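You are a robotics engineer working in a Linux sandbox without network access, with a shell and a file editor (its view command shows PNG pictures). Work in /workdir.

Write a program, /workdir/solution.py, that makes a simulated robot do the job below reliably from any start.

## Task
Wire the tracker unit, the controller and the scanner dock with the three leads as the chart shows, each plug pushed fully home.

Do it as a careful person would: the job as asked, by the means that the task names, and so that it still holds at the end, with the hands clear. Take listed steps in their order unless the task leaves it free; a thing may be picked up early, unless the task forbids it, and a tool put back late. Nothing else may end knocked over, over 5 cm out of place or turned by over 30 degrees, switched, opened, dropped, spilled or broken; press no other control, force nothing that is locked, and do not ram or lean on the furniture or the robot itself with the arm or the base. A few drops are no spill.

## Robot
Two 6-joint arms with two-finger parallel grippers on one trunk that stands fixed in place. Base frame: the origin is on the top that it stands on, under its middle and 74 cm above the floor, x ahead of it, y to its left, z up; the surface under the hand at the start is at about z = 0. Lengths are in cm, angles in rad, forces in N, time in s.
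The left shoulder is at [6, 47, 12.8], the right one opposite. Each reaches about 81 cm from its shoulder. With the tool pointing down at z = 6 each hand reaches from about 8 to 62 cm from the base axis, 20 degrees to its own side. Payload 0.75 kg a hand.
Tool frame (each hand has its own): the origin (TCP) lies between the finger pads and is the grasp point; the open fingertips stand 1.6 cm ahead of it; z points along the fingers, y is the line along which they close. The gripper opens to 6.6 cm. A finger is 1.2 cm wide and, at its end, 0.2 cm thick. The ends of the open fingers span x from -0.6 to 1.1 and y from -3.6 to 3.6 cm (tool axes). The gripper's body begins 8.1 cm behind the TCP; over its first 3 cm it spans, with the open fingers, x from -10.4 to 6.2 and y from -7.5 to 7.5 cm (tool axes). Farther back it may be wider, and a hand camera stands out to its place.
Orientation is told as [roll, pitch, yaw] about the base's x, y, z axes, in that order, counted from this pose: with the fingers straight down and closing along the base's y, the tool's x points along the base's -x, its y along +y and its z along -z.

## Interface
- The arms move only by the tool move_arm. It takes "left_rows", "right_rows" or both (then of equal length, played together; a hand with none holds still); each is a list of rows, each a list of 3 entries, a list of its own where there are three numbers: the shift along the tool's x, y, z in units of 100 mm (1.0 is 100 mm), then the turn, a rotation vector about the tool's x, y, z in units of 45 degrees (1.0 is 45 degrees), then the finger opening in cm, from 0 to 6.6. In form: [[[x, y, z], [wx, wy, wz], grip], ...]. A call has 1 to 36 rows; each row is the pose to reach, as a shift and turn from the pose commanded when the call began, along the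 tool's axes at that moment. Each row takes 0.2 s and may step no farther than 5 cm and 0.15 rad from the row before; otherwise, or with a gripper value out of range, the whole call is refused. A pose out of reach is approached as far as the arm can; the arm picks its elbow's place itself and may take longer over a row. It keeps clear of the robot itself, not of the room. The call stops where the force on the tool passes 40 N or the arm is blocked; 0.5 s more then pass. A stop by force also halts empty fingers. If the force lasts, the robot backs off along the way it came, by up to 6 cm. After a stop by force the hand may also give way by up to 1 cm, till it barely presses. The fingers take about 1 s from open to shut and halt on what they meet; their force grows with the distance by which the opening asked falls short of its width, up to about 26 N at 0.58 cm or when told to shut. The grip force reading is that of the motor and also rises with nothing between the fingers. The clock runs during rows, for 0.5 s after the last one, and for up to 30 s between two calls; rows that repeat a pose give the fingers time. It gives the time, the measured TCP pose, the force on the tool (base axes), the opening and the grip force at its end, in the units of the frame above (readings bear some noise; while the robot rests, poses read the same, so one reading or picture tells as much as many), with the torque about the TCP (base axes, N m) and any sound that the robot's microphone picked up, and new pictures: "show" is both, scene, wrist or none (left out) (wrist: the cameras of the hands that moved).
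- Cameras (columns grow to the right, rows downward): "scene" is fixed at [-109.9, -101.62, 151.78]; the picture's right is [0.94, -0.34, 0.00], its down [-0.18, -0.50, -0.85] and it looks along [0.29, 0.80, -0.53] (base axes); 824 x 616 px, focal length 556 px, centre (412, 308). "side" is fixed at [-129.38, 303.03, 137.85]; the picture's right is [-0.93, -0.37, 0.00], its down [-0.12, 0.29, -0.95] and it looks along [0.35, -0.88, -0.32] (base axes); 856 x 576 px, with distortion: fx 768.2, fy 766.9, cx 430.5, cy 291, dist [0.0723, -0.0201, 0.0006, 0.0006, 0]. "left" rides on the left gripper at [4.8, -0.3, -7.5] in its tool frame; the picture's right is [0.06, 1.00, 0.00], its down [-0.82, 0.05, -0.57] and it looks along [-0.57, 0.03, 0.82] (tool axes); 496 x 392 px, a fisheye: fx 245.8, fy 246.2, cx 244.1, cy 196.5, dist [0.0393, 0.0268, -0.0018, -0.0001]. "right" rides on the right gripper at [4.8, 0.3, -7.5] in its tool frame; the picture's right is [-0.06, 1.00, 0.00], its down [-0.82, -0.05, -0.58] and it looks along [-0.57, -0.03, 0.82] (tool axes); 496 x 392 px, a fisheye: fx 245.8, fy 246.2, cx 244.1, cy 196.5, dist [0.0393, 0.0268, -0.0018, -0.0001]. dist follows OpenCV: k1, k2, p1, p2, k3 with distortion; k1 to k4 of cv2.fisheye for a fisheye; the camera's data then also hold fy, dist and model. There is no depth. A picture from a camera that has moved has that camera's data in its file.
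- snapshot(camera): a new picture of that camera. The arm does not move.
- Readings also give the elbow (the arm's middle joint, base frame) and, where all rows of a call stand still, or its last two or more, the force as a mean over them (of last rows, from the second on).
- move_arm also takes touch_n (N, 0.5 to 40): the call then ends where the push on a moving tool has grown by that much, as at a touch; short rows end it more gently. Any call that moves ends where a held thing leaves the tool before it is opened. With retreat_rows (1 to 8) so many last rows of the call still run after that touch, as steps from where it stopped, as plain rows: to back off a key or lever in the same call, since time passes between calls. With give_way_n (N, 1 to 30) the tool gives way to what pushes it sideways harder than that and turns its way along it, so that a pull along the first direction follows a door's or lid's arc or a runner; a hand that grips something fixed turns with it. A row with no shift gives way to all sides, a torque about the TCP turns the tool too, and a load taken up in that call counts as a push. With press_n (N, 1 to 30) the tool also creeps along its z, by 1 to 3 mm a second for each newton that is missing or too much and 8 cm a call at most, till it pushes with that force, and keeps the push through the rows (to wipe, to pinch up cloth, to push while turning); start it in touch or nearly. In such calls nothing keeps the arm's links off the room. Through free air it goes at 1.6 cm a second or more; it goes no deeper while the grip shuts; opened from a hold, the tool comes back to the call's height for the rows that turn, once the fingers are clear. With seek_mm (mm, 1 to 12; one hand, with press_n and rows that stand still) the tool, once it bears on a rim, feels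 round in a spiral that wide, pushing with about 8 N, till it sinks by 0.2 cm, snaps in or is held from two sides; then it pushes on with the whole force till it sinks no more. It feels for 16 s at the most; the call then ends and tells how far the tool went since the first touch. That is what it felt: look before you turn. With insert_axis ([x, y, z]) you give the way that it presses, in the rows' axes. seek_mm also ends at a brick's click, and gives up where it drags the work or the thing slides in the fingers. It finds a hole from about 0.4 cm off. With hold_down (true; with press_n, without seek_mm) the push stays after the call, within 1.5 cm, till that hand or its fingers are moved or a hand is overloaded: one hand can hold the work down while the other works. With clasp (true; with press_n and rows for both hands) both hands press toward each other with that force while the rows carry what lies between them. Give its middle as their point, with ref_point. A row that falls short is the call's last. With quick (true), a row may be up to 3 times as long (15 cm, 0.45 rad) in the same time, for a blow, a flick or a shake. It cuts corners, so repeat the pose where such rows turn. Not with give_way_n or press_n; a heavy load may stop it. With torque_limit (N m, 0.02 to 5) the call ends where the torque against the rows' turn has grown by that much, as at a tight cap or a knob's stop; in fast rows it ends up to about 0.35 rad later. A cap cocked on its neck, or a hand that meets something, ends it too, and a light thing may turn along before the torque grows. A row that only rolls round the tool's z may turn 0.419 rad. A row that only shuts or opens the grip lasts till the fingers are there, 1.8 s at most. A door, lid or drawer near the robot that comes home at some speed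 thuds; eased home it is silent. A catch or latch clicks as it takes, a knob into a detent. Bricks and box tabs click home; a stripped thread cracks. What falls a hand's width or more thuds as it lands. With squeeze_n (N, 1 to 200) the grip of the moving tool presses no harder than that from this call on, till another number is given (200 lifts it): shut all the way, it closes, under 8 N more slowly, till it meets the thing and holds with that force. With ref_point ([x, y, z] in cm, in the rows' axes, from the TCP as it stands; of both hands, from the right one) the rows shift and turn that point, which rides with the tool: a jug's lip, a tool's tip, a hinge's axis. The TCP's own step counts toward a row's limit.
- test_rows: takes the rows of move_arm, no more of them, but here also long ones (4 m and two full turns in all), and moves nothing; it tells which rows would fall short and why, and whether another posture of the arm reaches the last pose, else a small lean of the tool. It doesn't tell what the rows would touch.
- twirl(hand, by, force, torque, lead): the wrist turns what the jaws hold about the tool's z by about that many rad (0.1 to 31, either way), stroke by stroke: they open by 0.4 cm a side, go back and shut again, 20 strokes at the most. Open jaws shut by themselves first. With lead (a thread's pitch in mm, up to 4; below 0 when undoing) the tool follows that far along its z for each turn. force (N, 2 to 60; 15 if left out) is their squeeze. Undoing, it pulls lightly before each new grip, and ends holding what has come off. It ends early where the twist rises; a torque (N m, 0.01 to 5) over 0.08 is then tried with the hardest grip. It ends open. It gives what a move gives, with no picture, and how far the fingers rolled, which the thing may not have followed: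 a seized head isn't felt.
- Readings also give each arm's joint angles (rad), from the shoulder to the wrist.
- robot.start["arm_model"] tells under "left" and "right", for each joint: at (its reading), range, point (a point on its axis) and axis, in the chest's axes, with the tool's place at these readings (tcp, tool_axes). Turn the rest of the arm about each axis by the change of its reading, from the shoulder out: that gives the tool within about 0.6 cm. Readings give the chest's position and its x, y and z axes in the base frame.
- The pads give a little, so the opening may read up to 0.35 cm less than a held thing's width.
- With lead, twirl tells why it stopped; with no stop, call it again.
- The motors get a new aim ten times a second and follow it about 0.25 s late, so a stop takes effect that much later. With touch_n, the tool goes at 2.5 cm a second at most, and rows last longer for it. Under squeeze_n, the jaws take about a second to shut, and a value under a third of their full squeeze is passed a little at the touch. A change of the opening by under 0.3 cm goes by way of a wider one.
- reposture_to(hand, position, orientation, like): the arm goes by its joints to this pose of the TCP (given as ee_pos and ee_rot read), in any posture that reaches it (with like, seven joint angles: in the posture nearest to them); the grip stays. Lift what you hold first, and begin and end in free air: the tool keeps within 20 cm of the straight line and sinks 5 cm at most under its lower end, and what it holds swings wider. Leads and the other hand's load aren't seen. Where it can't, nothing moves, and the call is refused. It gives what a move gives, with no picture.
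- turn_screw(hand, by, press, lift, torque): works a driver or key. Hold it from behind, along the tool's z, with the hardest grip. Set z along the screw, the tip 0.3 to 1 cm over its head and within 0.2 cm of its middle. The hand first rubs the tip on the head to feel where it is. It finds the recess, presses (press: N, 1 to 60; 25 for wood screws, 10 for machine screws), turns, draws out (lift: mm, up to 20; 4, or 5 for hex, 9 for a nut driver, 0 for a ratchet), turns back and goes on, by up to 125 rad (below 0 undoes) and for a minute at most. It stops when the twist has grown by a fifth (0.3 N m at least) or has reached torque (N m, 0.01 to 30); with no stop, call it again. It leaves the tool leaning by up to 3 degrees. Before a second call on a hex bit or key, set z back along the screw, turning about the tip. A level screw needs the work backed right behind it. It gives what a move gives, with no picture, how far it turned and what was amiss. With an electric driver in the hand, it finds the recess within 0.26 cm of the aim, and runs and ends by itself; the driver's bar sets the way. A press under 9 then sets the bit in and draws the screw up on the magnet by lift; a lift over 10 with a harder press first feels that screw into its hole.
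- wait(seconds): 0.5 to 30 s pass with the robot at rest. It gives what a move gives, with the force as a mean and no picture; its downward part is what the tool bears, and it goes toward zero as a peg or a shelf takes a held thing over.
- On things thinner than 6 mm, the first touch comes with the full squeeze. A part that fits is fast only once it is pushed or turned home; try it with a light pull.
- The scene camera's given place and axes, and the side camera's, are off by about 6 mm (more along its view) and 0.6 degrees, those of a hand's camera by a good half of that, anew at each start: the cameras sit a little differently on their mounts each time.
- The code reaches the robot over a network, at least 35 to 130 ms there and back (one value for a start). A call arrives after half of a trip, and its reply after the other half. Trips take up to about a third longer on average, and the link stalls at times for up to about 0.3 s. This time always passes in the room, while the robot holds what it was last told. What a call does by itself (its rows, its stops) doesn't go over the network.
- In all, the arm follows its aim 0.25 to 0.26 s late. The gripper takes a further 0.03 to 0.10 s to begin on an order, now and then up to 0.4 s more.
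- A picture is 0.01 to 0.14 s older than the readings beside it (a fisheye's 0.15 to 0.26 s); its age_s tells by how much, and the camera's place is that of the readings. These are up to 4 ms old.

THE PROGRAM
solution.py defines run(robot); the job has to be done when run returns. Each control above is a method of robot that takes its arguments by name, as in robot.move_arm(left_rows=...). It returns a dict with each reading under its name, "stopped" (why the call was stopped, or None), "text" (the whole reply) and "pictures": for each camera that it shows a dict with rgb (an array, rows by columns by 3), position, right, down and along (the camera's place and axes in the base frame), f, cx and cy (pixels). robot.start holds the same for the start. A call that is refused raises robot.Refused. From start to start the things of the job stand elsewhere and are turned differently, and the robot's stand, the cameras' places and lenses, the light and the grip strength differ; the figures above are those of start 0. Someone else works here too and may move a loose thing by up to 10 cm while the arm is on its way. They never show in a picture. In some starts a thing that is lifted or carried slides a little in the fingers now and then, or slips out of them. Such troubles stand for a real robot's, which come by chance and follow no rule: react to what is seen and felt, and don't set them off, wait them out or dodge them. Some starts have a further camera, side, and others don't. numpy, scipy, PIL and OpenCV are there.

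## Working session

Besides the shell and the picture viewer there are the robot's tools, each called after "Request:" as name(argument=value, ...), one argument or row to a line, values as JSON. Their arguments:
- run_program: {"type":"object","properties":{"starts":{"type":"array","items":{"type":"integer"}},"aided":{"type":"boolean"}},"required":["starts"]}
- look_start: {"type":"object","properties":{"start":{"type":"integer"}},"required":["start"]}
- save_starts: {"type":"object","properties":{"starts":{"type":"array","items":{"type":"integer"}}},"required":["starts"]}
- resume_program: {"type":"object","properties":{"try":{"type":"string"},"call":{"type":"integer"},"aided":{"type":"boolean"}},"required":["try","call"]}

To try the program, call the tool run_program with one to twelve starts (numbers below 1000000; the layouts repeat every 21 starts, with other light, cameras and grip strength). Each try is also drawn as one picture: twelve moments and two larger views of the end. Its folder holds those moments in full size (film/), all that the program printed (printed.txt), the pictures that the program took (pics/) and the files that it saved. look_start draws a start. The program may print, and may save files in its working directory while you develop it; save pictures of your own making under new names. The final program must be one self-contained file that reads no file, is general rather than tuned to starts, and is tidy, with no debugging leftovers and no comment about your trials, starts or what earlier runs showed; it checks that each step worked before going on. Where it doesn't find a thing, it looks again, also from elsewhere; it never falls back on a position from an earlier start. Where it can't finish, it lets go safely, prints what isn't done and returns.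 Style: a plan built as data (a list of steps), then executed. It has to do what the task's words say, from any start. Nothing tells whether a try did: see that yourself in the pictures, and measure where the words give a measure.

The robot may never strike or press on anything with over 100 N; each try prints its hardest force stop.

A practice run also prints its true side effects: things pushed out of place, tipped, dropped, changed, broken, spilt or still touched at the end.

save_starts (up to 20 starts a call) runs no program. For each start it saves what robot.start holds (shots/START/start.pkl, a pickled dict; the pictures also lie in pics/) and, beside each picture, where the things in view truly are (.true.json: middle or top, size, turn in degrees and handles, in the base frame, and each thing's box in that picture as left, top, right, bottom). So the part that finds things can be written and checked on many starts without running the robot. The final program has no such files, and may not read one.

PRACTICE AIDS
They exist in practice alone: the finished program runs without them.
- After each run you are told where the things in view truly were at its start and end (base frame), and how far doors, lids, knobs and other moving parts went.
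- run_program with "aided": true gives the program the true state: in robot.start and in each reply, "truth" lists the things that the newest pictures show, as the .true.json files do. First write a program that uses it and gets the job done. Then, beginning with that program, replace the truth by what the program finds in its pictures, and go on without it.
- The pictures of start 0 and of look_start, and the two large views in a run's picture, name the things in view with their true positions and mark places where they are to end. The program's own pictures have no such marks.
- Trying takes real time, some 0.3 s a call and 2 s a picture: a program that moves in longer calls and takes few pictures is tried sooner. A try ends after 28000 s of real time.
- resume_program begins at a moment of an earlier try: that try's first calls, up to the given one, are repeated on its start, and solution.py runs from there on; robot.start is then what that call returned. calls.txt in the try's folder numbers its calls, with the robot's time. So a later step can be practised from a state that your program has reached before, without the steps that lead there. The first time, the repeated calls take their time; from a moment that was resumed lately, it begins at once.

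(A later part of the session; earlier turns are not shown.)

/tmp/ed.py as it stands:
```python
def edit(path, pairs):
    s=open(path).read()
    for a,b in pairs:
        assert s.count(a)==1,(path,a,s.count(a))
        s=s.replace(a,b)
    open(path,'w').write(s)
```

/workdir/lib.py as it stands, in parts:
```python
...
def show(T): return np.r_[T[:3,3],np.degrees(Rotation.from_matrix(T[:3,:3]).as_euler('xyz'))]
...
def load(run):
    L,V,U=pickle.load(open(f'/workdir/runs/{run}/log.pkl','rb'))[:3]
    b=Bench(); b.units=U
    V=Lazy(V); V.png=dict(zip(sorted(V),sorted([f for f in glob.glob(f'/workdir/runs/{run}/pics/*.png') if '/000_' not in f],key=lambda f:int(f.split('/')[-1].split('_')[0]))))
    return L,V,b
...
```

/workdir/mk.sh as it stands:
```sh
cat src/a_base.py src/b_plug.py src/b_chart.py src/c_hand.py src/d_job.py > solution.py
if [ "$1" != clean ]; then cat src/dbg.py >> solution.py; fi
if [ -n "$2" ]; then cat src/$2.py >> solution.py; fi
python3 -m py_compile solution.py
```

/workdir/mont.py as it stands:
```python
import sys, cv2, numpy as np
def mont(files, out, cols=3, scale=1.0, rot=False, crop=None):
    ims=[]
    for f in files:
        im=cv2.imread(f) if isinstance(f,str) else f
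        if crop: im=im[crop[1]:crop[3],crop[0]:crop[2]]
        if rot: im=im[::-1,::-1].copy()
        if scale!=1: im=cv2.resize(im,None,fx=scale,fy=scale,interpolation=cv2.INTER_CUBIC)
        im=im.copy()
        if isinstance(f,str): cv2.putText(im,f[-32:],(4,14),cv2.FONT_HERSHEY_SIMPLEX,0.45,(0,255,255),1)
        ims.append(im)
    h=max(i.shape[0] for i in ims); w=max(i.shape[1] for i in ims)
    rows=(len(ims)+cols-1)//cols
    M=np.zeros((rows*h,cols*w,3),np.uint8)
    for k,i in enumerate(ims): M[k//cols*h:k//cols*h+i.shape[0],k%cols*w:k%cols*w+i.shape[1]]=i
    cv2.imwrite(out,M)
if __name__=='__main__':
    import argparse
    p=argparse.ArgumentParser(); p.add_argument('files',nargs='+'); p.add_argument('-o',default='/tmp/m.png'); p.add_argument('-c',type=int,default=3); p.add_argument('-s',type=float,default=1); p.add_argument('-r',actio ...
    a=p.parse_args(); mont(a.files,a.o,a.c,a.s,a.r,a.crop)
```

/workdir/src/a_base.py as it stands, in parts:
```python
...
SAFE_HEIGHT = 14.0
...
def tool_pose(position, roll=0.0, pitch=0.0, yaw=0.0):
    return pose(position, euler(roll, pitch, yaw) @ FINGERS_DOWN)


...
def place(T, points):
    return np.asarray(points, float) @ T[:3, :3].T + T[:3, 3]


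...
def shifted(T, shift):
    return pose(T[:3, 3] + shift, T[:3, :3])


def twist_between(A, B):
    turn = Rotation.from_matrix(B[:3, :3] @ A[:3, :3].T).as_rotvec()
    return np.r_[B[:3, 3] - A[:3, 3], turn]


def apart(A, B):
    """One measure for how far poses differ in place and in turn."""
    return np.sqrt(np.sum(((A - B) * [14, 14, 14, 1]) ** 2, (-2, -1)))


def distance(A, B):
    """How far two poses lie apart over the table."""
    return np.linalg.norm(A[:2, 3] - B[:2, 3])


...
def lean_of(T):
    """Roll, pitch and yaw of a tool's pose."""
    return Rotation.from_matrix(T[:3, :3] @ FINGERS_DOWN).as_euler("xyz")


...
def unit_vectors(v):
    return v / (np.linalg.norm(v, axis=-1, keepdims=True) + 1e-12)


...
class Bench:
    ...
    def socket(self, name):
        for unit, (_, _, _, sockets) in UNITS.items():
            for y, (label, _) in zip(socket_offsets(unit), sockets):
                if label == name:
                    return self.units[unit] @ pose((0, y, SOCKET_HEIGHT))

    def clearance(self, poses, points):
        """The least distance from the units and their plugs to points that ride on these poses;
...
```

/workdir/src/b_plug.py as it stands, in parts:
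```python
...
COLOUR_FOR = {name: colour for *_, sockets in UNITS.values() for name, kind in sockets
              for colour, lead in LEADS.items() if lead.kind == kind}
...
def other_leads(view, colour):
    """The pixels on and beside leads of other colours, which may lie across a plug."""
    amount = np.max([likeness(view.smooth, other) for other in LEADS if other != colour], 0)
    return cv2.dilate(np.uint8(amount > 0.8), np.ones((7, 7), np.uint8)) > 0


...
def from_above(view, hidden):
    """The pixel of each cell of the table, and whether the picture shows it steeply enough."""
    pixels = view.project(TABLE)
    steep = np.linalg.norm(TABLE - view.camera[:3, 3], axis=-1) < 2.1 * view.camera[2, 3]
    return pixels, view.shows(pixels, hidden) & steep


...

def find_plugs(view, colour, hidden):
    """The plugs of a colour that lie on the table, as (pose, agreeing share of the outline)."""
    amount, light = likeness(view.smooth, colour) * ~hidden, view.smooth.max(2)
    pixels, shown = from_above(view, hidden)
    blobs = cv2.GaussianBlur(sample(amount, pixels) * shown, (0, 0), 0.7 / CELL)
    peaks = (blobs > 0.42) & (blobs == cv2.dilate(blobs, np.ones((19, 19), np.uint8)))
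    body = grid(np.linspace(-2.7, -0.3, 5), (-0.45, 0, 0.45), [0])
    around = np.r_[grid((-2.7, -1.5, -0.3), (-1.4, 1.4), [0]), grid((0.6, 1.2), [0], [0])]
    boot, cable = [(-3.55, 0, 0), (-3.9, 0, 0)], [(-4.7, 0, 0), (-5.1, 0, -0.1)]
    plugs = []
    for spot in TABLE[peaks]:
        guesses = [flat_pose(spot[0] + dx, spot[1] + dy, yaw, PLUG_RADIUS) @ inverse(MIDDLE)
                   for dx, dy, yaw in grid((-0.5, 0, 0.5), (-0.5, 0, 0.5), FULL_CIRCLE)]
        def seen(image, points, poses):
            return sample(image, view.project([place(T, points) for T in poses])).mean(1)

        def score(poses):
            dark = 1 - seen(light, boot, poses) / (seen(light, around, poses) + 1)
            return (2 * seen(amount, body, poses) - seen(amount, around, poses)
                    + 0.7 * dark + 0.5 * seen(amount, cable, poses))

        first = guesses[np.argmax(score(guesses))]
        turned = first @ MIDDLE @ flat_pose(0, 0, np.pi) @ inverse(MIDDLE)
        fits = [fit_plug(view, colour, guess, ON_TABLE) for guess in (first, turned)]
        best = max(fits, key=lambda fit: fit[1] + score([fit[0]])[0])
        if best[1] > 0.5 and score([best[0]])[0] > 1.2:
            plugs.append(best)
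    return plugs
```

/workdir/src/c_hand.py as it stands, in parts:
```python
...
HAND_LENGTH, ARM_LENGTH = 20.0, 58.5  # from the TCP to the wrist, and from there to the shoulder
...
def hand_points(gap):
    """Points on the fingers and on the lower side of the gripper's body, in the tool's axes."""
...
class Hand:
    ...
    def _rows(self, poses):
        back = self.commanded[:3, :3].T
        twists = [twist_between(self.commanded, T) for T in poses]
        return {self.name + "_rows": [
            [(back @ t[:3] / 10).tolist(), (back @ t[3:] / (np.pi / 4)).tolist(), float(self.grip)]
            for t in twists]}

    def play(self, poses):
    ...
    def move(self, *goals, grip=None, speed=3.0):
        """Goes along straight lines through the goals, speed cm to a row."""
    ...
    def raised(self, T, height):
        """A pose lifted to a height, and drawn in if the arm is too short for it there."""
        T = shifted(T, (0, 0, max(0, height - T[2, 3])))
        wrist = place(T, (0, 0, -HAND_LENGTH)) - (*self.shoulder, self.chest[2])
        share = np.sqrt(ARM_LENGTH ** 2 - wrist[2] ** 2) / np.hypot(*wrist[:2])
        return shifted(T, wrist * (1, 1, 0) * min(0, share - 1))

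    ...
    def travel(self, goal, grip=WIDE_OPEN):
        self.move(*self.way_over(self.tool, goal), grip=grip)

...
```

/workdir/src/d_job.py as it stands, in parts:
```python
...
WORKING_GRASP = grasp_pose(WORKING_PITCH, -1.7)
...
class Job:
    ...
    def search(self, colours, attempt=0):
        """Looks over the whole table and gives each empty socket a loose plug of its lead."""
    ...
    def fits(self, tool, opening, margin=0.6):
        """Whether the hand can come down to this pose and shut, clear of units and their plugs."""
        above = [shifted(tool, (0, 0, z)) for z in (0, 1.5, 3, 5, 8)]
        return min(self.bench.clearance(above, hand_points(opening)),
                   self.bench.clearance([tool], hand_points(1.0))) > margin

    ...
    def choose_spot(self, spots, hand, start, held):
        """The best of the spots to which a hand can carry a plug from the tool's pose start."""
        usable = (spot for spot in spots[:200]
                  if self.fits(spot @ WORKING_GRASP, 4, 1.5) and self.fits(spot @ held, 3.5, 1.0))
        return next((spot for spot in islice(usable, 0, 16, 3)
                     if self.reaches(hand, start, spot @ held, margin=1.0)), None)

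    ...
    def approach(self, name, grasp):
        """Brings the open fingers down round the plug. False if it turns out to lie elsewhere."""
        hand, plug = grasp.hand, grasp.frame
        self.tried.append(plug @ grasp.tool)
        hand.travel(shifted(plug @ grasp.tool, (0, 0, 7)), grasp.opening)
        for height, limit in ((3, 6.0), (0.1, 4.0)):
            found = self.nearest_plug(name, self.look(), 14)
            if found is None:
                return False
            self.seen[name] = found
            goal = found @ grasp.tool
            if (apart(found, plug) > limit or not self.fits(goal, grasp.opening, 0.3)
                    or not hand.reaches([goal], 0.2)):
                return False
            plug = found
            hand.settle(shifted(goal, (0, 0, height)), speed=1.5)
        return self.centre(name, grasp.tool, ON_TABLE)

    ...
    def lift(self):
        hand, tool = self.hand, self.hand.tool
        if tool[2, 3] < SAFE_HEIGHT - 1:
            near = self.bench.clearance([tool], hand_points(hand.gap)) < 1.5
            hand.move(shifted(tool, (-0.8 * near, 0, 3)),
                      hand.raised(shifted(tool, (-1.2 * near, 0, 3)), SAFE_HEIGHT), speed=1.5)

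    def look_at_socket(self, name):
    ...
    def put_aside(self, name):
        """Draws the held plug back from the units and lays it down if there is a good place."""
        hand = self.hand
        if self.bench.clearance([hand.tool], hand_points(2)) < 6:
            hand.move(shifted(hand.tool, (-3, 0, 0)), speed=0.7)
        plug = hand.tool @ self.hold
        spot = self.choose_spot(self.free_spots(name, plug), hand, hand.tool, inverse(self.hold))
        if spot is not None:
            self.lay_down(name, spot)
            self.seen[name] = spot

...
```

```bash
cd /workdir && cp -r src old/src_036 && cat > /tmp/e3.py <<'E'
from ed import edit
edit('/workdir/src/c_hand.py',[
('''        back = self.commanded[:3, :3].T
        twists = [twist_between(self.commanded, T) for T in poses]
        return {self.name + "_rows": [
            [(back @ t[:3] / 10).tolist(), (back @ t[3:] / (np.pi / 4)).tolist(), float(self.grip)]
            for t in twists]}
''','''        rows, last = [], np.zeros(3)
        for T in poses:
            shift, turn = twist_between(self.commanded, T).reshape(2, 3) @ self.commanded[:3, :3]
            if np.linalg.norm(turn - last) > np.pi:  # past half a turn, keep the same way round
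                turn -= 2 * np.pi * unit_vectors(turn)
            rows.append([(shift / 10).tolist(), (turn / (np.pi / 4)).tolist(), float(self.grip)])
            last = turn
        return {self.name + "_rows": rows}
'''),
])
edit('/workdir/src/d_job.py',[
('''        usable = (spot for spot in spots[:200]
                  if self.fits(spot @ WORKING_GRASP, 4, 1.5) and self.fits(spot @ held, 3.5, 1.0))
''','''        untwisted = (spot for spot in spots if abs(lean_of(spot @ held) - lean_of(start))[2] < 2.9)
        usable = (spot for spot in islice(untwisted, 200)
                  if self.fits(spot @ WORKING_GRASP, 4, 1.5) and self.fits(spot @ held, 3.5, 1.0))
'''),
('''        if self.bench.clearance([hand.tool], hand_points(2)) < 6:
''','''        if distance(hand.tool @ self.hold, self.bench.socket(name)) < 6:
'''),
('''"""Draws the held plug back from the units and''','''"""Draws the held plug back from its socket and'''),
('''        hand.travel(shifted(plug @ grasp.tool, (0, 0, 7)), grasp.opening)
''','''        hand.travel(hand.raised(plug @ grasp.tool, 8.7), grasp.opening)
'''),
('''            hand.move(shifted(tool, (-0.8 * near, 0, 3)),
                      hand.raised(shifted(tool, (-1.2 * near, 0, 3)), SAFE_HEIGHT), speed=1.5)
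''','''            hand.move(hand.raised(shifted(tool, (-0.8 * near, 0, 3)), 0),
                      hand.raised(shifted(tool, (-1.2 * near, 0, 3)), SAFE_HEIGHT), speed=1.5)
'''),
])
E
PYTHONPATH=/tmp python3 /tmp/e3.py; grep -n "def unit_vectors" -A3 src/a_base.py;  grep -n "def distance" -A3 src/a_base.py; grep -n "def line" -A10 src/a_base.py
cat > /tmp/z.py <<'E'
import sys; sys.path.insert(0,'/workdir')
from lib import *
def wr(T): 
    w=place(T,(0,0,-HAND_LENGTH))-(6,-47,12.8); return np.linalg.norm(w)
for p in ([6.74,6.35,1.45,-0.65,18.64,57.29],[6.74,6.35,4.45,-0.65,18.64,57.29],[6.74,6.35,8.45,-0.65,18.64,57.29],[6.65, 5.73, 9.62,-0.401,18.908,58.041]):
    print(wr(tool_pose(p[:3],*np.radians(p[3:]))))
E
python3 /tmp/z.py
```

```text
143:def unit_vectors(v):
144-    return v / (np.linalg.norm(v, axis=-1, keepdims=True) + 1e-12)
145-
146-
113:def distance(A, B):
114-    """How far two poses lie apart over the table."""
115-    return np.linalg.norm(A[:2, 3] - B[:2, 3])
116-
123:def line(A, B, step, turn=0.1):
124-    """Evenly spaced poses after A up to B."""
125-    twist = twist_between(A, B)
126-    count = int(max(np.linalg.norm(twist[:3]) / step, np.linalg.norm(twist[3:]) / turn)) + 1
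127-    return [nudged(A, twist * k / count) for k in range(1, count + 1)]
128-
129-
130-def lean_of(T):
131-    """Roll, pitch and yaw of a tool's pose."""
132-    return Rotation.from_matrix(T[:3, :3] @ FINGERS_DOWN).as_euler("xyz")
133-
59.47449272533924
59.931739741430036
60.76685735743295
60.51980071432072
```

```bash
cd /workdir && cat > /tmp/fp.py <<'E'
import sys,re; sys.path.insert(0,'/workdir')
import lib
from lib import *
src=open('/workdir/src/b_plug.py').read()
def variant(*reps):
    g=dict(vars(lib)); s=src
    for a,b in reps:
        assert a in s,a
        s=s.replace(a,b)
    s=s.replace("            plugs.append(best)","            plugs.append((*best,[f[1]+score([f[0]])[0] for f in fits]))")
    exec(s,g); return g['find_plugs']
A=("dark = 1 - seen(light, boot, poses)","dark = 1 - seen(light * ~other_leads(view, colour), boot, poses)")
B=("+ 0.5 * seen(amount, cable","+ 0.8 * seen(amount, cable")
F=[variant(),variant(A),variant(A,B)]
out=[]
for run in sys.argv[2:]:
    L,V,b=load(run)
    for l in open(f'/workdir/runs/{run}/trace.txt'):
        n=int(l[:4])
        if re.search(r'===== (connect|check)',l): name=max([k for k in COLOUR_FOR if (' '+k+' ') in l.replace('\n',' ')],key=len)
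        if l[4:].startswith('   plug '):
            v=V[n]; r=[f(v,COLOUR_FOR[name],v.hidden) for f in F]
            out.append((run,n,name,l,r))
pickle.dump(out,open(sys.argv[1],'wb'))
E
cd runs; export OMP_NUM_THREADS=1 OPENBLAS_NUM_THREADS=1; time (python3 /tmp/fp.py /tmp/f1.pkl 033_* 036_start12[0-4] & python3 /tmp/fp.py /tmp/f2.pkl 035_* 036_start12[5-9] 036_start130 036_start75; wait)
```

```text
real	3m37.173s
user	6m44.198s
sys	0m2.566s
```

```bash
cd /workdir && cat > /tmp/f3.py <<'E'
import sys; sys.path.insert(0,'/workdir')
from lib import *
O=pickle.load(open('/tmp/f1.pkl','rb'))+pickle.load(open('/tmp/f2.pkl','rb'))
print(len(O))
M=[[],[],[]]
for run,n,name,l,r in O:
    for j in range(3): M[j]+= [abs(p[2][0]-p[2][1]) for p in r[j]]
    for j in (1,2):
        if len(r[0])!=len(r[j]) or any(apart(a[0],b[0])>1 for a,b in zip(r[0],r[j])):
            print(run,n,name,j,l[8:52].strip()); 
            for k in (0,j): print('     ',[(show(p[0])[[0,1,5]].round(1),round(p[1],2),np.round(p[2],2)) for p in r[k]])
for m in M: print(np.percentile(m,[0,0.5,1,2,5,50]))
E
python3 /tmp/f3.py | sed 's/array//g; s/np.float64//g' | cut -c1-230
```

```text
887
033_start111 37 SENSOR 2 lug [16.94 -3.56  0.66 -0.    1.62 -8.42] lo
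      [(([ 15.7, -26.8, -16.7]), (0.71), ([2.68, 1.59])), (([16.9, -3.6, -8.4]), (1.0), ([3.78, 2.66]))]
      [(([ 15.4, -25.4,  35.8]), (0.73), ([2.78, 1.68])), (([16.9, -3.6, -8.4]), (1.0), ([3.98, 2.66]))]
033_start64 95 CAMERA 2 lug [ 13.3    5.3    0.56   0.     0.17 -21.
      [(([ 13.3,   5.3, -21.6]), (1.0), ([3.83, 2.84])), (([20.4, 29.4, 72.8]), (0.67), ([2.16, 1.3 ]))]
      [(([ 13.3,   5.3, -21.6]), (1.0), ([4.07, 2.84])), (([ 22.1,  27.7, -21.3]), (0.69), ([2.56, 1.53]))]
033_start64 207 DATA 2 lug [ 22.32  27.81   0.57  -0.    -0.61 -14.
      [(([ 22.3,  27.8, -14.6]), (1.0), ([3.86, 2.9 ])), (([ 27.9,   2.5, -83.4]), (0.61), ([2.3 , 2.25]))]
      [(([ 22.3,  27.8, -14.6]), (1.0), ([4.13, 2.9 ])), (([29.5,  3.4, -9.3]), (0.61), ([2.76, 1.65]))]
033_start66 33 SENSOR 2 lug [ 7.88  8.28  0.4   0.    1.92 19.86] lo
      [(([ 7.9,  8.3, 19.9]), (1.0), ([3.59, 2.64])), (([ 14.8, -13.9,  20.4]), (0.98), ([3.88, 2.61]))]
      [(([ 7.9,  8.3, 19.9]), (1.0), ([3.68, 2.64])), (([ 14.8, -14.1,  14. ]), (0.98), ([4.18, 2.62]))]
033_start67 118 POWER 2 lug [ 22.61 -19.64   0.57  -0.    -0.23  41.
      [(([ 22.6, -19.6,  41.4]), (0.99), ([3.69, 2.87])), (([32.4, -3.5, 12.2]), (0.6), ([2.11, 1.45]))]
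      [(([ 22.6, -19.6,  41.4]), (0.99), ([3.84, 2.87])), (([32.3, -3.5,  9.1]), (0.6), ([2.21, 1.56]))]
033_start69 37 SENSOR 1 lug [16.9  -3.57  0.57  0.    1.   -8.38] lo
      [(([ 15.5, -26.7, -20.7]), (0.59), ([2.34, 1.45])), (([16.9, -3.6, -8.4]), (1.0), ([3.86, 2.6 ]))]
      [(([16.9, -3.6, -8.4]), (1.0), ([3.86, 2.6 ]))]
033_start69 37 SENSOR 2 lug [16.9  -3.57  0.57  0.    1.   -8.38] lo
      [(([ 15.5, -26.7, -20.7]), (0.59), ([2.34, 1.45])), (([16.9, -3.6, -8.4]), (1.0), ([3.86, 2.6 ]))]
      [(([16.9, -3.6, -8.4]), (1.0), ([4.09, 2.6 ]))]
033_start71 177 DATA 2 lug [23.69 31.75  0.5   0.    1.95  1.54] lo
      [(([23.7, 31.8,  1.5]), (1.0), ([3.77, 2.85])), (([30.1,  3.2,  1.3]), (0.57), ([2.18, 1.98]))]
      [(([23.7, 31.8,  1.5]), (1.0), ([3.99, 2.85]))]
036_start122 32 SENSOR 2 lug [18.29 -9.09  0.56  0.    1.73 -5.18] lo
      [(([ 16.2, -32.2,  -7.6]), (1.0), ([3.95, 2.53])), (([18.3, -9.1, -5.2]), (1.0), ([3.72, 2.52]))]
      [(([ 16.2, -32.2,  -5.2]), (1.0), ([4.24, 2.51])), (([18.3, -9.1, -5.2]), (1.0), ([3.88, 2.52]))]
035_start67 123 POWER 2 lug [ 22.65 -19.82   0.52   0.    -0.02  40.
      [(([ 22.7, -19.8,  40.4]), (1.0), ([3.69, 2.81])), (([32.3, -3.5, 13.1]), (0.66), ([2.24, 1.69]))]
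      [(([ 22.7, -19.8,  40.4]), (1.0), ([3.84, 2.81])), (([32.3, -3.5,  8.9]), (0.57), ([2.17, 1.71]))]
035_start76 32 CAMERA 2 lug [ 16.35  -1.86   0.62   0.    -0.93 -19.
      [(([ 16.3,  -1.9, -19.4]), (1.0), ([3.83, 2.86])), (([22.5, 22.4, 78.3]), (0.7), ([2.17, 1.53]))]
      [(([ 16.3,  -1.9, -19.4]), (1.0), ([4.06, 2.86])), (([ 24.4,  20.7, -20. ]), (0.73), ([2.63, 1.75]))]
035_start78 133 DATA 2 lug [17.01 35.06  0.56  0.   -1.74 16.59] lo
      [(([17. , 35.1, 16.6]), (1.0), ([3.91, 2.54])), (([ 21.9,  10.4, -80.2]), (0.64), ([2.11, 1.43]))]
      [(([17. , 35.1, 16.6]), (1.0), ([4.18, 2.54])), (([23.8, 11.9, 18.1]), (0.69), ([2.55, 1.55]))]
036_start125 129 DATA 1 lug [ 17.96  31.63   0.72   0.     0.15 155.
      [(([ 18. ,  31.6, 155.1]), (0.7), ([2.34, 2.73])), (([ 28.4,   1.5, -77.5]), (0.8), ([2.54, 2.25]))]
      [(([ 20.6,  30.4, -25.5]), (0.69), ([3.42, 2.73])), (([ 28.4,   1.5, -77.5]), (0.8), ([2.54, 2.25]))]
036_start125 129 DATA 2 lug [ 17.96  31.63   0.72   0.     0.15 155.
      [(([ 18. ,  31.6, 155.1]), (0.7), ([2.34, 2.73])), (([ 28.4,   1.5, -77.5]), (0.8), ([2.54, 2.25]))]
      [(([ 20.6,  30.4, -25.5]), (0.69), ([3.53, 2.73])), (([29.8,  3.3, -5.6]), (0.6), ([2.63, 1.59]))]
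036_start125 136 DATA 1 lug [ 17.9   31.62   0.74   0.    -0.23 155.
      [(([ 17.9,  31.6, 155.6]), (0.7), ([2.31, 2.73])), (([27.8,  4.3, 99.5]), (0.6), ([1.98, 2.17]))]
      [(([ 20.6,  30.4, -25.1]), (0.64), ([3.31, 2.73])), (([27.8,  4.3, 99.5]), (0.6), ([1.98, 2.17]))]
036_start125 136 DATA 2 lug [ 17.9   31.62   0.74   0.    -0.23 155.
      [(([ 17.9,  31.6, 155.6]), (0.7), ([2.31, 2.73])), (([27.8,  4.3, 99.5]), (0.6), ([1.98, 2.17]))]
      [(([ 20.6,  30.4, -25.1]), (0.64), ([3.38, 2.73])), (([29.8,  4.2,  5.8]), (0.69), ([2.6, 1.7]))]
036_start125 143 DATA 1 lug [ 17.89  31.6    0.72   0.     0.26 155.
      [(([ 17.9,  31.6, 155.4]), (0.71), ([2.39, 2.75])), (([30. ,  4. ,  8.3]), (0.59), ([2.15, 1.47]))]
      [(([ 20.6,  30.4, -25.1]), (0.69), ([3.35, 2.77])), (([30. ,  4. ,  8.3]), (0.59), ([2.15, 1.47]))]
036_start125 143 DATA 2 lug [ 17.89  31.6    0.72   0.     0.26 155.
      [(([ 17.9,  31.6, 155.4]), (0.71), ([2.39, 2.75])), (([30. ,  4. ,  8.3]), (0.59), ([2.15, 1.47]))]
      [(([ 20.6,  30.4, -25.1]), (0.69), ([3.41, 2.77])), (([30. ,  4. ,  8.3]), (0.59), ([2.45, 1.47]))]
036_start125 150 DATA 1 lug [ 17.92  31.6    0.74   0.     0.23 155.
      [(([ 17.9,  31.6, 155.4]), (0.7), ([2.35, 2.71])), (([30. ,  4.2, 11.4]), (0.61), ([2.06, 1.44]))]
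      [(([ 20.6,  30.4, -25.1]), (0.67), ([3.36, 2.71])), (([30. ,  4.2, 11.4]), (0.61), ([2.06, 1.44]))]
036_start125 150 DATA 2 lug [ 17.92  31.6    0.74   0.     0.23 155.
      [(([ 17.9,  31.6, 155.4]), (0.7), ([2.35, 2.71])), (([30. ,  4.2, 11.4]), (0.61), ([2.06, 1.44]))]
      [(([ 20.6,  30.4, -25. ]), (0.69), ([3.46, 2.71])), (([30. ,  4.2, 11.4]), (0.61), ([2.35, 1.44]))]
036_start125 163 DATA 1 lug [ 17.88  31.62   0.74   0.     0.29 155.
      [(([ 17.9,  31.6, 155.6]), (0.7), ([2.38, 2.74]))]
      [(([ 20.6,  30.4, -25.3]), (0.67), ([3.38, 2.74]))]
036_start125 163 DATA 2 lug [ 17.88  31.62   0.74   0.     0.29 155.
      [(([ 17.9,  31.6, 155.6]), (0.7), ([2.38, 2.74]))]
      [(([ 20.6,  30.4, -25.3]), (0.67), ([3.48, 2.74]))]
036_start125 176 DATA 1 lug [ 18.1   31.76   0.41   0.     8.59 150.
      [(([ 18.1,  31.8, 150. ]), (0.59), ([2.49, 2.45]))]
      [(([ 20.6,  30.5, -24.6]), (0.61), ([3.52, 2.5 ]))]
036_start125 176 DATA 2 lug [ 18.1   31.76   0.41   0.     8.59 150.
      [(([ 18.1,  31.8, 150. ]), (0.59), ([2.49, 2.45]))]
      [(([ 20.6,  30.5, -24.7]), (0.61), ([3.8 , 2.49]))]
036_start125 181 DATA 1 lug None loc 46 tool [ 18.52  31.67   5.06
      []
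      [(([ 20.6,  30.4, -25.5]), (0.84), ([3.68, 2.32]))]
036_start125 181 DATA 2 lug None loc 46 tool [ 18.52  31.67   5.06
      []
      [(([ 20.6,  30.4, -25.5]), (0.84), ([3.98, 2.32]))]
036_start125 183 DATA 1 lug [ 17.89  31.59   0.75   0.     0.47 155.
      [(([ 17.9,  31.6, 155.7]), (0.69), ([2.34, 2.69]))]
      [(([ 20.6,  30.3, -25.3]), (0.67), ([3.37, 2.69]))]
036_start125 183 DATA 2 lug [ 17.89  31.59   0.75   0.     0.47 155.
      [(([ 17.9,  31.6, 155.7]), (0.69), ([2.34, 2.69]))]
      [(([ 20.6,  30.4, -25.2]), (0.67), ([3.46, 2.69]))]
036_start125 196 DATA 1 lug [ 17.9   31.61   0.75   0.     0.07 155.
      [(([ 17.9,  31.6, 155.7]), (0.71), ([2.41, 2.75]))]
      [(([ 20.6,  30.3, -25.5]), (0.69), ([3.38, 2.74]))]
036_start125 196 DATA 2 lug [ 17.9   31.61   0.75   0.     0.07 155.
      [(([ 17.9,  31.6, 155.7]), (0.71), ([2.41, 2.75]))]
      [(([ 20.6,  30.4, -25.4]), (0.66), ([3.44, 2.74])), (([30. ,  4.2,  8.8]), (0.61), ([2.16, 1.34]))]
036_start125 211 DATA 1 lug [ 17.92  31.6    0.73   0.     0.15 155.
      [(([ 17.9,  31.6, 155.6]), (0.76), ([2.41, 2.77]))]
      [(([ 20.6,  30.3, -25.4]), (0.67), ([3.37, 2.77]))]
036_start125 211 DATA 2 lug [ 17.92  31.6    0.73   0.     0.15 155.
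      [(([ 17.9,  31.6, 155.6]), (0.76), ([2.41, 2.77]))]
      [(([ 20.6,  30.3, -25.4]), (0.69), ([3.47, 2.77])), (([30. ,  4.3,  6. ]), (0.63), ([2.24, 1.34]))]
036_start127 177 DATA 2 lug [ 22.38  27.83   0.52   0.    -1.63 -14.
      [(([ 22.4,  27.8, -14.7]), (1.0), ([3.86, 2.89]))]
      [(([ 22.4,  27.8, -14.7]), (1.0), ([4.13, 2.89])), (([ 29.4,   3.1, -15. ]), (0.51), ([1.88, 0.87]))]
036_start129 33 SENSOR 2 lug [ 7.86  8.29  0.3   0.    2.97 19.62] lo
      [(([ 7.9,  8.3, 19.6]), (1.0), ([3.55, 2.76])), (([ 14.8, -14. ,  15.7]), (1.0), ([3.84, 2.76]))]
      [(([ 7.9,  8.3, 19.6]), (1.0), ([3.65, 2.75])), (([ 14.8, -13.9,  17.9]), (1.0), ([4.12, 2.82]))]
036_start129 103 SENSOR 2 lug [15.97  5.16  0.57  0.   -0.66 -2.36] lo
      [(([ 14.8, -13.9,  14. ]), (0.61), ([2.57, 2.13])), (([16. ,  5.2, -2.4]), (1.0), ([3.75, 2.81]))]
      [(([ 14.2, -13.1,  45.4]), (0.57), ([2.21, 2.06])), (([16. ,  5.2, -2.4]), (1.0), ([3.94, 2.78]))]
[0.035 0.284 0.332 0.398 0.669 1.193]
[0.049 0.29  0.346 0.439 0.665 1.193]
[0.155 0.419 0.491 0.655 0.814 1.458]
```

```bash
cd /workdir && cat > /tmp/e4.py <<'E'
from ed import edit
edit('/workdir/src/b_plug.py',[
("dark = 1 - seen(light, boot, poses)","dark = 1 - seen(uncrossed, boot, poses)"),
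("+ 0.5 * seen(amount, cable","+ 0.8 * seen(amount, cable"),
("""    pixels, shown = from_above(view, hidden)
    blobs""","""    uncrossed = light * ~other_leads(view, colour)  # the black boot may lie under another lead
    pixels, shown = from_above(view, hidden)
    blobs"""),
])
E
PYTHONPATH=/tmp python3 /tmp/e4.py; sh mk.sh; awk 'length>100' src/[a-d]_*.py
```

```text
(no output)
```

Request:
run_program(
  starts=[124,125,130,131,132,133,134,135,136,137,138,139],
)

```text
start 124: the program ran to its end; ended at 739 s after 491 calls; force stops 0; side effects: none; picture: runs/037_start124/film.png
truly, at the start (base frame, cm): blue lead middle [12.4, 8.3, 0.3]; blue plug middle [17.9, 22.0, 0.8], turned -76.0 degrees; blue plug middle [23.5, -1.3, 0.8], turned -76.0 degrees; green lead middle [5.5, -24.3, 0.3]; green plug middle [6.9, -10.1, 0.8], turned -60.0 degrees; green plug middle [18.5, -30.1, 0.8], turned -60.0 degrees; yellow lead middle [0.6, -7.0, 0.2]; yellow plug middle [9.7, 32.0, 0.8], turned -80.0 degrees; yellow plug middle [22.1, -40.9, 0.8], turned -80.0 degrees
truly, at the end (base frame, cm): blue lead middle [18.7, 10.5, 3.5]; blue plug middle [27.0, 22.5, 5.0], turned -90.0 degrees; blue plug middle [27.0, -1.5, 5.1], turned -90.0 degrees; green lead middle [17.6, -23.9, 2.8]; green plug middle [26.9, -15.5, 5.0], turned -90.0 degrees; green plug middle [26.9, -32.5, 5.0], turned -90.0 degrees; yellow lead middle [10.0, -5.1, 1.2]; yellow plug middle [27.9, 30.0, 5.0], turned -90.0 degrees; yellow plug middle [27.9, -40.0, 5.0], turned -90.0 degrees; lead carton middle [59.0, -47.0, 3.5], turned -96.0 degrees
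all three leads are connected

start 125: the program ran to its end; ended at 707 s after 473 calls; force stops 0; side effects: none; picture: runs/037_start125/film.png
truly, at the start (base frame, cm): blue lead middle [6.2, 24.8, 0.3]; blue plug middle [19.3, 31.4, 0.8], turned -118.0 degrees; blue plug middle [8.1, 10.2, 0.8], turned -118.0 degrees; green lead middle [2.2, -6.5, 0.3]; green plug middle [12.3, 3.4, 0.8], turned -100.0 degrees; green plug middle [8.4, -19.3, 0.8], turned -100.0 degrees; yellow lead middle [15.5, 16.0, 0.5]; yellow plug middle [25.3, 51.9, 0.8], turned -95.0 degrees; yellow plug middle [18.9, -21.9, 0.8], turned -95.0 degrees; wiring chart middle [59.0, 9.5, 13.3], turned -96.0 degrees; lead carton middle [59.0, -37.0, 3.5], turned -96.0 degrees
truly, at the end (base frame, cm): blue lead middle [18.7, 20.0, 2.8]; blue plug middle [27.0, 32.4, 5.0], turned -87.0 degrees; blue plug middle [27.0, 8.5, 5.0], turned -89.0 degrees; green lead middle [17.5, -13.9, 3.2]; green plug middle [26.9, -5.5, 5.0], turned -91.0 degrees; green plug middle [26.9, -22.5, 5.0], turned -90.0 degrees; yellow lead middle [20.4, 5.9, 1.5]; yellow plug middle [27.9, 40.0, 5.0], turned 90.0 degrees; yellow plug middle [27.9, -30.0, 5.0], turned -90.0 degrees; lead carton middle [59.0, -37.0, 3.5], turned -96.0 degrees
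connect DATA: the plug has shifted in the fingers
all three leads are connected

start 130: the program ran to its end; ended at 775 s after 542 calls; force stops 0; side effects: none; picture: runs/037_start130/film.png
truly, at the start (base frame, cm): blue lead middle [8.9, 16.0, 0.3]; blue plug middle [18.4, 27.0, 0.8], turned -95.0 degrees; blue plug middle [16.3, 3.1, 0.8], turned -95.0 degrees; green lead middle [0.2, -5.3, 0.5]; green plug middle [5.4, 7.9, 0.8], turned -76.0 degrees; green plug middle [11.1, -14.4, 0.8], turned -75.0 degrees; yellow lead middle [6.3, 2.6, 0.3]; yellow plug middle [23.1, 39.0, 0.8], turned -92.0 degrees; yellow plug middle [20.6, -34.9, 0.8], turned -92.0 degrees; wiring chart middle [59.7, 14.9, 13.3], turned -87.0 degrees
truly, at the end (base frame, cm): blue lead middle [18.7, 20.8, 3.5]; blue plug middle [27.0, 32.5, 5.0], turned -90.0 degrees; blue plug middle [27.0, 8.5, 5.0], turned -90.0 degrees; green lead middle [17.5, -14.2, 3.3]; green plug middle [26.8, -5.5, 5.1], turned -90.0 degrees; green plug middle [26.8, -22.5, 5.0], turned -90.0 degrees; yellow lead middle [10.3, 4.2, 1.3]; yellow plug middle [27.9, 40.0, 5.0], turned -90.0 degrees; yellow plug middle [27.9, -30.0, 5.0], turned -90.0 degrees; lead carton middle [59.0, -37.0, 3.5], turned -96.0 degrees; wiring chart middle [59.7, 14.9, 13.3], turned -87.0 degrees
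all three leads are connected

start 131: the program ran to its end; ended at 742 s after 508 calls; force stops 0; side effects: none; picture: runs/037_start131/film.png
truly, at the start (base frame, cm): blue lead middle [11.8, 26.3, 0.3]; blue plug middle [23.5, 35.2, 0.8], turned -108.0 degrees; blue plug middle [16.3, 12.3, 0.8], turned -108.0 degrees; green lead middle [6.7, -11.0, 0.3]; green plug middle [18.5, -3.1, 0.8], turned -110.0 degrees; green plug middle [10.5, -24.7, 0.8], turned -111.0 degrees; yellow lead middle [5.4, 15.7, 0.3]; yellow plug middle [21.0, 52.7, 0.8], turned -90.0 degrees; yellow plug middle [20.9, -21.4, 0.8], turned -90.0 degrees; wiring chart middle [61.2, 5.8, 13.3], turned -89.0 degrees; lead carton middle [59.0, -37.0, 3.5], turned -96.0 degrees
truly, at the end (base frame, cm): blue lead middle [19.4, 21.7, 3.0]; blue plug middle [27.0, 32.6, 5.0], turned -93.0 degrees; blue plug middle [27.0, 8.6, 5.0], turned -92.0 degrees; green lead middle [17.7, -14.0, 2.5]; green plug middle [26.9, -5.5, 5.0], turned -90.0 degrees; green plug middle [26.9, -22.5, 4.9], turned -90.0 degrees; yellow lead middle [11.5, 6.1, 1.3]; yellow plug middle [27.9, 40.0, 5.0], turned -89.0 degrees; yellow plug middle [27.9, -30.0, 5.0], turned -90.0 degrees; lead carton middle [59.0, -37.0, 3.5], turned -96.0 degrees
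connect SYNC: the plug has shifted in the fingers
while laying the plug aside: the left hand does not reach that far
while lowering the plug: the left hand does not reach that far
all three leads are connected

start 132: the program ran to its end; ended at 748 s after 528 calls; force stops 0; side effects: none; picture: runs/037_start132/film.png
truly, at the start (base frame, cm): blue lead middle [2.7, 21.8, 0.4]; blue plug middle [14.7, 30.4, 0.8], turned -109.0 degrees; blue plug middle [6.8, 7.6, 0.8], turned -109.0 degrees; green lead middle [5.9, -12.9, 0.4]; green plug middle [14.8, -2.5, 0.8], turned -99.0 degrees; green plug middle [13.5, -25.6, 0.8], turned -100.0 degrees; yellow lead middle [8.0, 13.1, 0.3]; yellow plug middle [24.5, 49.5, 0.8], turned -91.0 degrees; yellow plug middle [22.9, -24.5, 0.8], turned -94.0 degrees; wiring chart middle [56.4, 8.5, 13.3], turned -90.0 degrees
truly, at the end (base frame, cm): blue lead middle [18.7, 20.6, 3.2]; blue plug middle [27.0, 32.5, 4.9], turned -90.0 degrees; blue plug middle [27.0, 8.5, 5.0], turned -91.0 degrees; green lead middle [17.4, -14.0, 3.5]; green plug middle [26.8, -5.5, 5.1], turned -91.0 degrees; green plug middle [26.9, -22.5, 5.0], turned -89.0 degrees; yellow lead middle [16.3, 4.0, 2.7]; yellow plug middle [27.9, 40.0, 5.0], turned -89.0 degrees; yellow plug middle [27.9, -30.0, 5.0], turned -90.0 degrees; lead carton middle [59.0, -37.0, 3.5], turned -96.0 degrees
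all three leads are connected

start 133: the program ran to its end; ended at 690 s after 466 calls; force stops 0; side effects: none; picture: runs/037_start133/film.png
truly, at the start (base frame, cm): blue lead middle [6.3, 5.1, 0.3]; blue plug middle [19.8, 10.4, 0.8], turned -126.0 degrees; blue plug middle [6.8, -9.8, 0.8], turned -124.0 degrees; green lead middle [11.2, -13.3, 0.3]; green plug middle [21.4, -3.4, 0.8], turned -100.0 degrees; green plug middle [17.5, -26.1, 0.8], turned -100.0 degrees; yellow lead middle [7.4, -7.4, 0.3]; yellow plug middle [22.0, 29.9, 0.8], turned -87.0 degrees; yellow plug middle [23.4, -44.1, 0.8], turned -89.0 degrees; lead carton middle [59.0, -47.0, 3.5], turned -96.0 degrees
truly, at the end (base frame, cm): blue lead middle [19.0, 10.4, 2.5]; blue plug middle [27.0, 22.5, 5.0], turned -90.0 degrees; blue plug middle [27.0, -1.5, 5.0], turned -90.0 degrees; green lead middle [17.6, -24.1, 2.9]; green plug middle [26.9, -15.5, 5.0], turned -90.0 degrees; green plug middle [26.9, -32.5, 5.0], turned -90.0 degrees; yellow lead middle [14.4, -5.5, 1.3]; yellow plug middle [27.9, 30.0, 5.0], turned -90.0 degrees; yellow plug middle [27.9, -40.0, 5.0], turned -91.0 degrees; lead carton middle [59.0, -47.0, 3.5], turned -96.0 degrees
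all three leads are connected

start 134: the program ran to its end; ended at 646 s after 421 calls; force stops 0; side effects: none; picture: runs/037_start134/film.png
truly, at the start (base frame, cm): blue lead middle [8.1, 26.7, 0.3]; blue plug middle [21.6, 32.5, 0.8], turned -122.0 degrees; blue plug middle [9.1, 12.0, 0.8], turned -121.0 degrees; green lead middle [9.1, -7.1, 0.3]; green plug middle [20.9, 0.7, 0.8], turned -111.0 degrees; green plug middle [12.7, -20.9, 0.8], turned -111.0 degrees; yellow lead middle [5.4, 2.3, 0.3]; yellow plug middle [19.4, 39.9, 0.8], turned -88.0 degrees; yellow plug middle [22.4, -34.0, 0.8], turned -88.0 degrees; wiring chart middle [61.3, 5.4, 13.3], turned -89.0 degrees; lead carton middle [59.0, -37.0, 3.5], turned -96.0 degrees
truly, at the end (base frame, cm): blue lead middle [18.7, 20.5, 3.2]; blue plug middle [27.0, 32.5, 5.0], turned -90.0 degrees; blue plug middle [27.0, 8.5, 4.9], turned -90.0 degrees; green lead middle [17.4, -13.9, 3.4]; green plug middle [26.9, -5.5, 5.0], turned -91.0 degrees; green plug middle [26.9, -22.5, 5.0], turned -90.0 degrees; yellow lead middle [10.3, 4.3, 1.3]; yellow plug middle [27.9, 40.0, 5.0], turned -90.0 degrees; yellow plug middle [27.9, -30.0, 5.0], turned -90.0 degrees; lead carton middle [59.0, -37.0, 3.5], turned -96.0 degrees
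all three leads are connected

start 135: the program ran to its end; ended at 692 s after 482 calls; force stops 0; side effects: none; picture: runs/037_start135/film.png
truly, at the start (base frame, cm): blue lead middle [12.0, 20.1, 0.3]; blue plug middle [23.7, 29.0, 0.8], turned -107.0 degrees; blue plug middle [16.6, 6.1, 0.8], turned -107.0 degrees; green lead middle [3.0, -4.0, 0.3]; green plug middle [5.6, 10.0, 0.8], turned -65.0 degrees; green plug middle [15.4, -10.8, 0.8], turned -65.0 degrees; yellow lead middle [1.8, 5.6, 0.3]; yellow plug middle [21.9, 40.5, 0.8], turned -97.0 degrees; yellow plug middle [12.9, -33.0, 0.8], turned -97.0 degrees; wiring chart middle [55.9, 6.4, 13.3], turned -93.0 degrees; lead carton middle [59.0, -37.0, 3.5], turned -96.0 degrees
truly, at the end (base frame, cm): blue lead middle [18.9, 20.5, 2.8]; blue plug middle [27.0, 32.5, 5.0], turned -90.0 degrees; blue plug middle [27.0, 8.5, 5.0], turned -90.0 degrees; green lead middle [17.6, -13.9, 2.7]; green plug middle [26.9, -5.5, 5.0], turned -90.0 degrees; green plug middle [26.9, -22.5, 5.0], turned -90.0 degrees; yellow lead middle [9.9, 5.6, 1.3]; yellow plug middle [27.9, 40.0, 5.0], turned -90.0 degrees; yellow plug middle [27.9, -30.0, 5.0], turned -90.0 degrees; lead carton middle [59.0, -37.0, 3.5], turned -96.0 degrees
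all three leads are connected

start 136: the program ran to its end; ended at 709 s after 476 calls; force stops 0; side effects: none; picture: runs/037_start136/film.png
truly, at the start (base frame, cm): blue lead middle [3.2, 19.6, 0.4]; blue plug middle [10.8, 31.8, 0.8], turned -88.0 degrees; blue plug middle [12.9, 8.5, 0.8], turned -86.0 degrees; green lead middle [11.4, -9.6, 0.3]; green plug middle [22.8, -1.1, 0.8], turned -108.0 degrees; green plug middle [15.8, -23.1, 0.8], turned -108.0 degrees; yellow lead middle [7.6, -9.2, 0.3]; yellow plug middle [19.0, 29.3, 0.8], turned -85.0 degrees; yellow plug middle [27.1, -44.3, 0.8], turned -84.0 degrees; wiring chart middle [57.9, -2.4, 13.3], turned -82.0 degrees
truly, at the end (base frame, cm): blue lead middle [18.7, 20.5, 3.4]; blue plug middle [27.0, 32.5, 5.0], turned -90.0 degrees; blue plug middle [27.0, 8.5, 5.0], turned -90.0 degrees; green lead middle [17.6, -13.9, 3.0]; green plug middle [26.9, -5.5, 5.0], turned -90.0 degrees; green plug middle [26.9, -22.5, 5.0], turned -90.0 degrees; yellow lead middle [11.8, 2.1, 1.4]; yellow plug middle [27.9, 40.0, 5.0], turned -90.0 degrees; yellow plug middle [27.9, -30.0, 5.0], turned -90.0 degrees; lead carton middle [59.0, -37.0, 3.5], turned -96.0 degrees
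connect DATA: the plug has shifted in the fingers
all three leads are connected

start 137: the program ran to its end; ended at 792 s after 530 calls; force stops 0; side effects: none; picture: runs/037_start137/film.png
truly, at the start (base frame, cm): blue lead middle [7.9, 20.5, 0.3]; blue plug middle [10.7, 35.0, 0.8], turned -65.0 degrees; blue plug middle [20.6, 13.1, 0.8], turned -65.0 degrees; green lead middle [6.9, -9.7, 0.5]; green plug middle [13.6, 2.3, 0.9], turned -88.0 degrees; green plug middle [16.9, -20.4, 0.9], turned -87.0 degrees; yellow lead middle [11.4, -3.8, 0.3]; yellow plug middle [22.8, 34.4, 0.8], turned -85.0 degrees; yellow plug middle [31.4, -39.1, 0.8], turned -84.0 degrees; wiring chart middle [58.2, -0.2, 13.3], turned -81.0 degrees; lead carton middle [59.0, -37.0, 3.5], turned -96.0 degrees
truly, at the end (base frame, cm): blue lead middle [18.9, 20.4, 2.8]; blue plug middle [27.0, 32.5, 5.0], turned -90.0 degrees; blue plug middle [27.0, 8.5, 5.0], turned -90.0 degrees; green lead middle [17.7, -14.2, 2.7]; green plug middle [26.9, -5.5, 5.0], turned -90.0 degrees; green plug middle [26.9, -22.5, 5.0], turned -90.0 degrees; yellow lead middle [14.1, 5.3, 1.4]; yellow plug middle [27.9, 40.0, 5.0], turned -90.0 degrees; yellow plug middle [27.9, -30.0, 5.0], turned -90.0 degrees; lead carton middle [59.0, -37.0, 3.5], turned -96.0 degrees
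connect SENSOR: the plug does not go in
all three leads are connected

start 138: the program ran to its end; ended at 733 s after 494 calls; force stops 0; side effects: none; picture: runs/037_start138/film.png
truly, at the start (base frame, cm): blue lead middle [9.3, 24.6, 0.3]; blue plug middle [22.6, 31.0, 0.8], turned -119.0 degrees; blue plug middle [11.0, 10.0, 0.8], turned -119.0 degrees; green lead middle [8.9, -8.6, 0.3]; green plug middle [18.4, 1.9, 0.8], turned -96.0 degrees; green plug middle [15.8, -21.0, 0.8], turned -96.0 degrees; yellow lead middle [0.5, 0.3, 0.3]; yellow plug middle [17.3, 36.7, 0.8], turned -92.0 degrees; yellow plug middle [14.8, -37.3, 0.8], turned -92.0 degrees; wiring chart middle [56.8, 4.7, 13.3], turned -89.0 degrees; lead carton middle [59.0, -37.0, 3.5], turned -96.0 degrees
truly, at the end (base frame, cm): blue lead middle [18.7, 20.5, 3.4]; blue plug middle [27.0, 32.5, 5.0], turned -90.0 degrees; blue plug middle [27.0, 8.5, 5.0], turned -90.0 degrees; green lead middle [17.5, -13.9, 3.3]; green plug middle [26.9, -5.5, 5.0], turned -91.0 degrees; green plug middle [26.9, -22.5, 5.0], turned -90.0 degrees; yellow lead middle [10.1, 4.9, 1.3]; yellow plug middle [27.9, 40.0, 5.0], turned -90.0 degrees; yellow plug middle [27.9, -30.0, 5.0], turned -90.0 degrees; lead carton middle [59.0, -37.0, 3.5], turned -96.0 degrees
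all three leads are connected

start 139: the program ran to its end; ended at 706 s after 487 calls; force stops 0; side effects: none; picture: runs/037_start139/film.png
truly, at the start (base frame, cm): blue lead middle [11.2, 12.8, 0.3]; blue plug middle [23.3, 21.2, 0.8], turned -110.0 degrees; blue plug middle [15.2, -1.4, 0.8], turned -110.0 degrees; green lead middle [9.3, -17.9, 0.3]; green plug middle [21.8, -11.2, 0.8], turned -116.0 degrees; green plug middle [11.7, -31.9, 0.8], turned -116.0 degrees; yellow lead middle [4.2, -6.4, 0.3]; yellow plug middle [18.8, 31.0, 0.8], turned -89.0 degrees; yellow plug middle [20.7, -43.0, 0.8], turned -89.0 degrees; lead carton middle [59.0, -47.0, 3.5], turned -96.0 degrees; wiring chart middle [56.3, -2.7, 13.3], turned -85.0 degrees
truly, at the end (base frame, cm): blue lead middle [18.7, 10.5, 3.3]; blue plug middle [27.0, 22.5, 5.0], turned -90.0 degrees; blue plug middle [27.0, -1.5, 5.0], turned -90.0 degrees; green lead middle [17.6, -23.5, 2.8]; green plug middle [26.9, -15.5, 5.0], turned -90.0 degrees; green plug middle [26.8, -32.5, 4.9], turned -89.0 degrees; yellow lead middle [10.1, -4.9, 1.5]; yellow plug middle [27.9, 30.0, 5.0], turned -90.0 degrees; yellow plug middle [27.9, -40.0, 5.0], turned -90.0 degrees; lead carton middle [59.0, -47.0, 3.5], turned -96.0 degrees
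all three leads are connected
```

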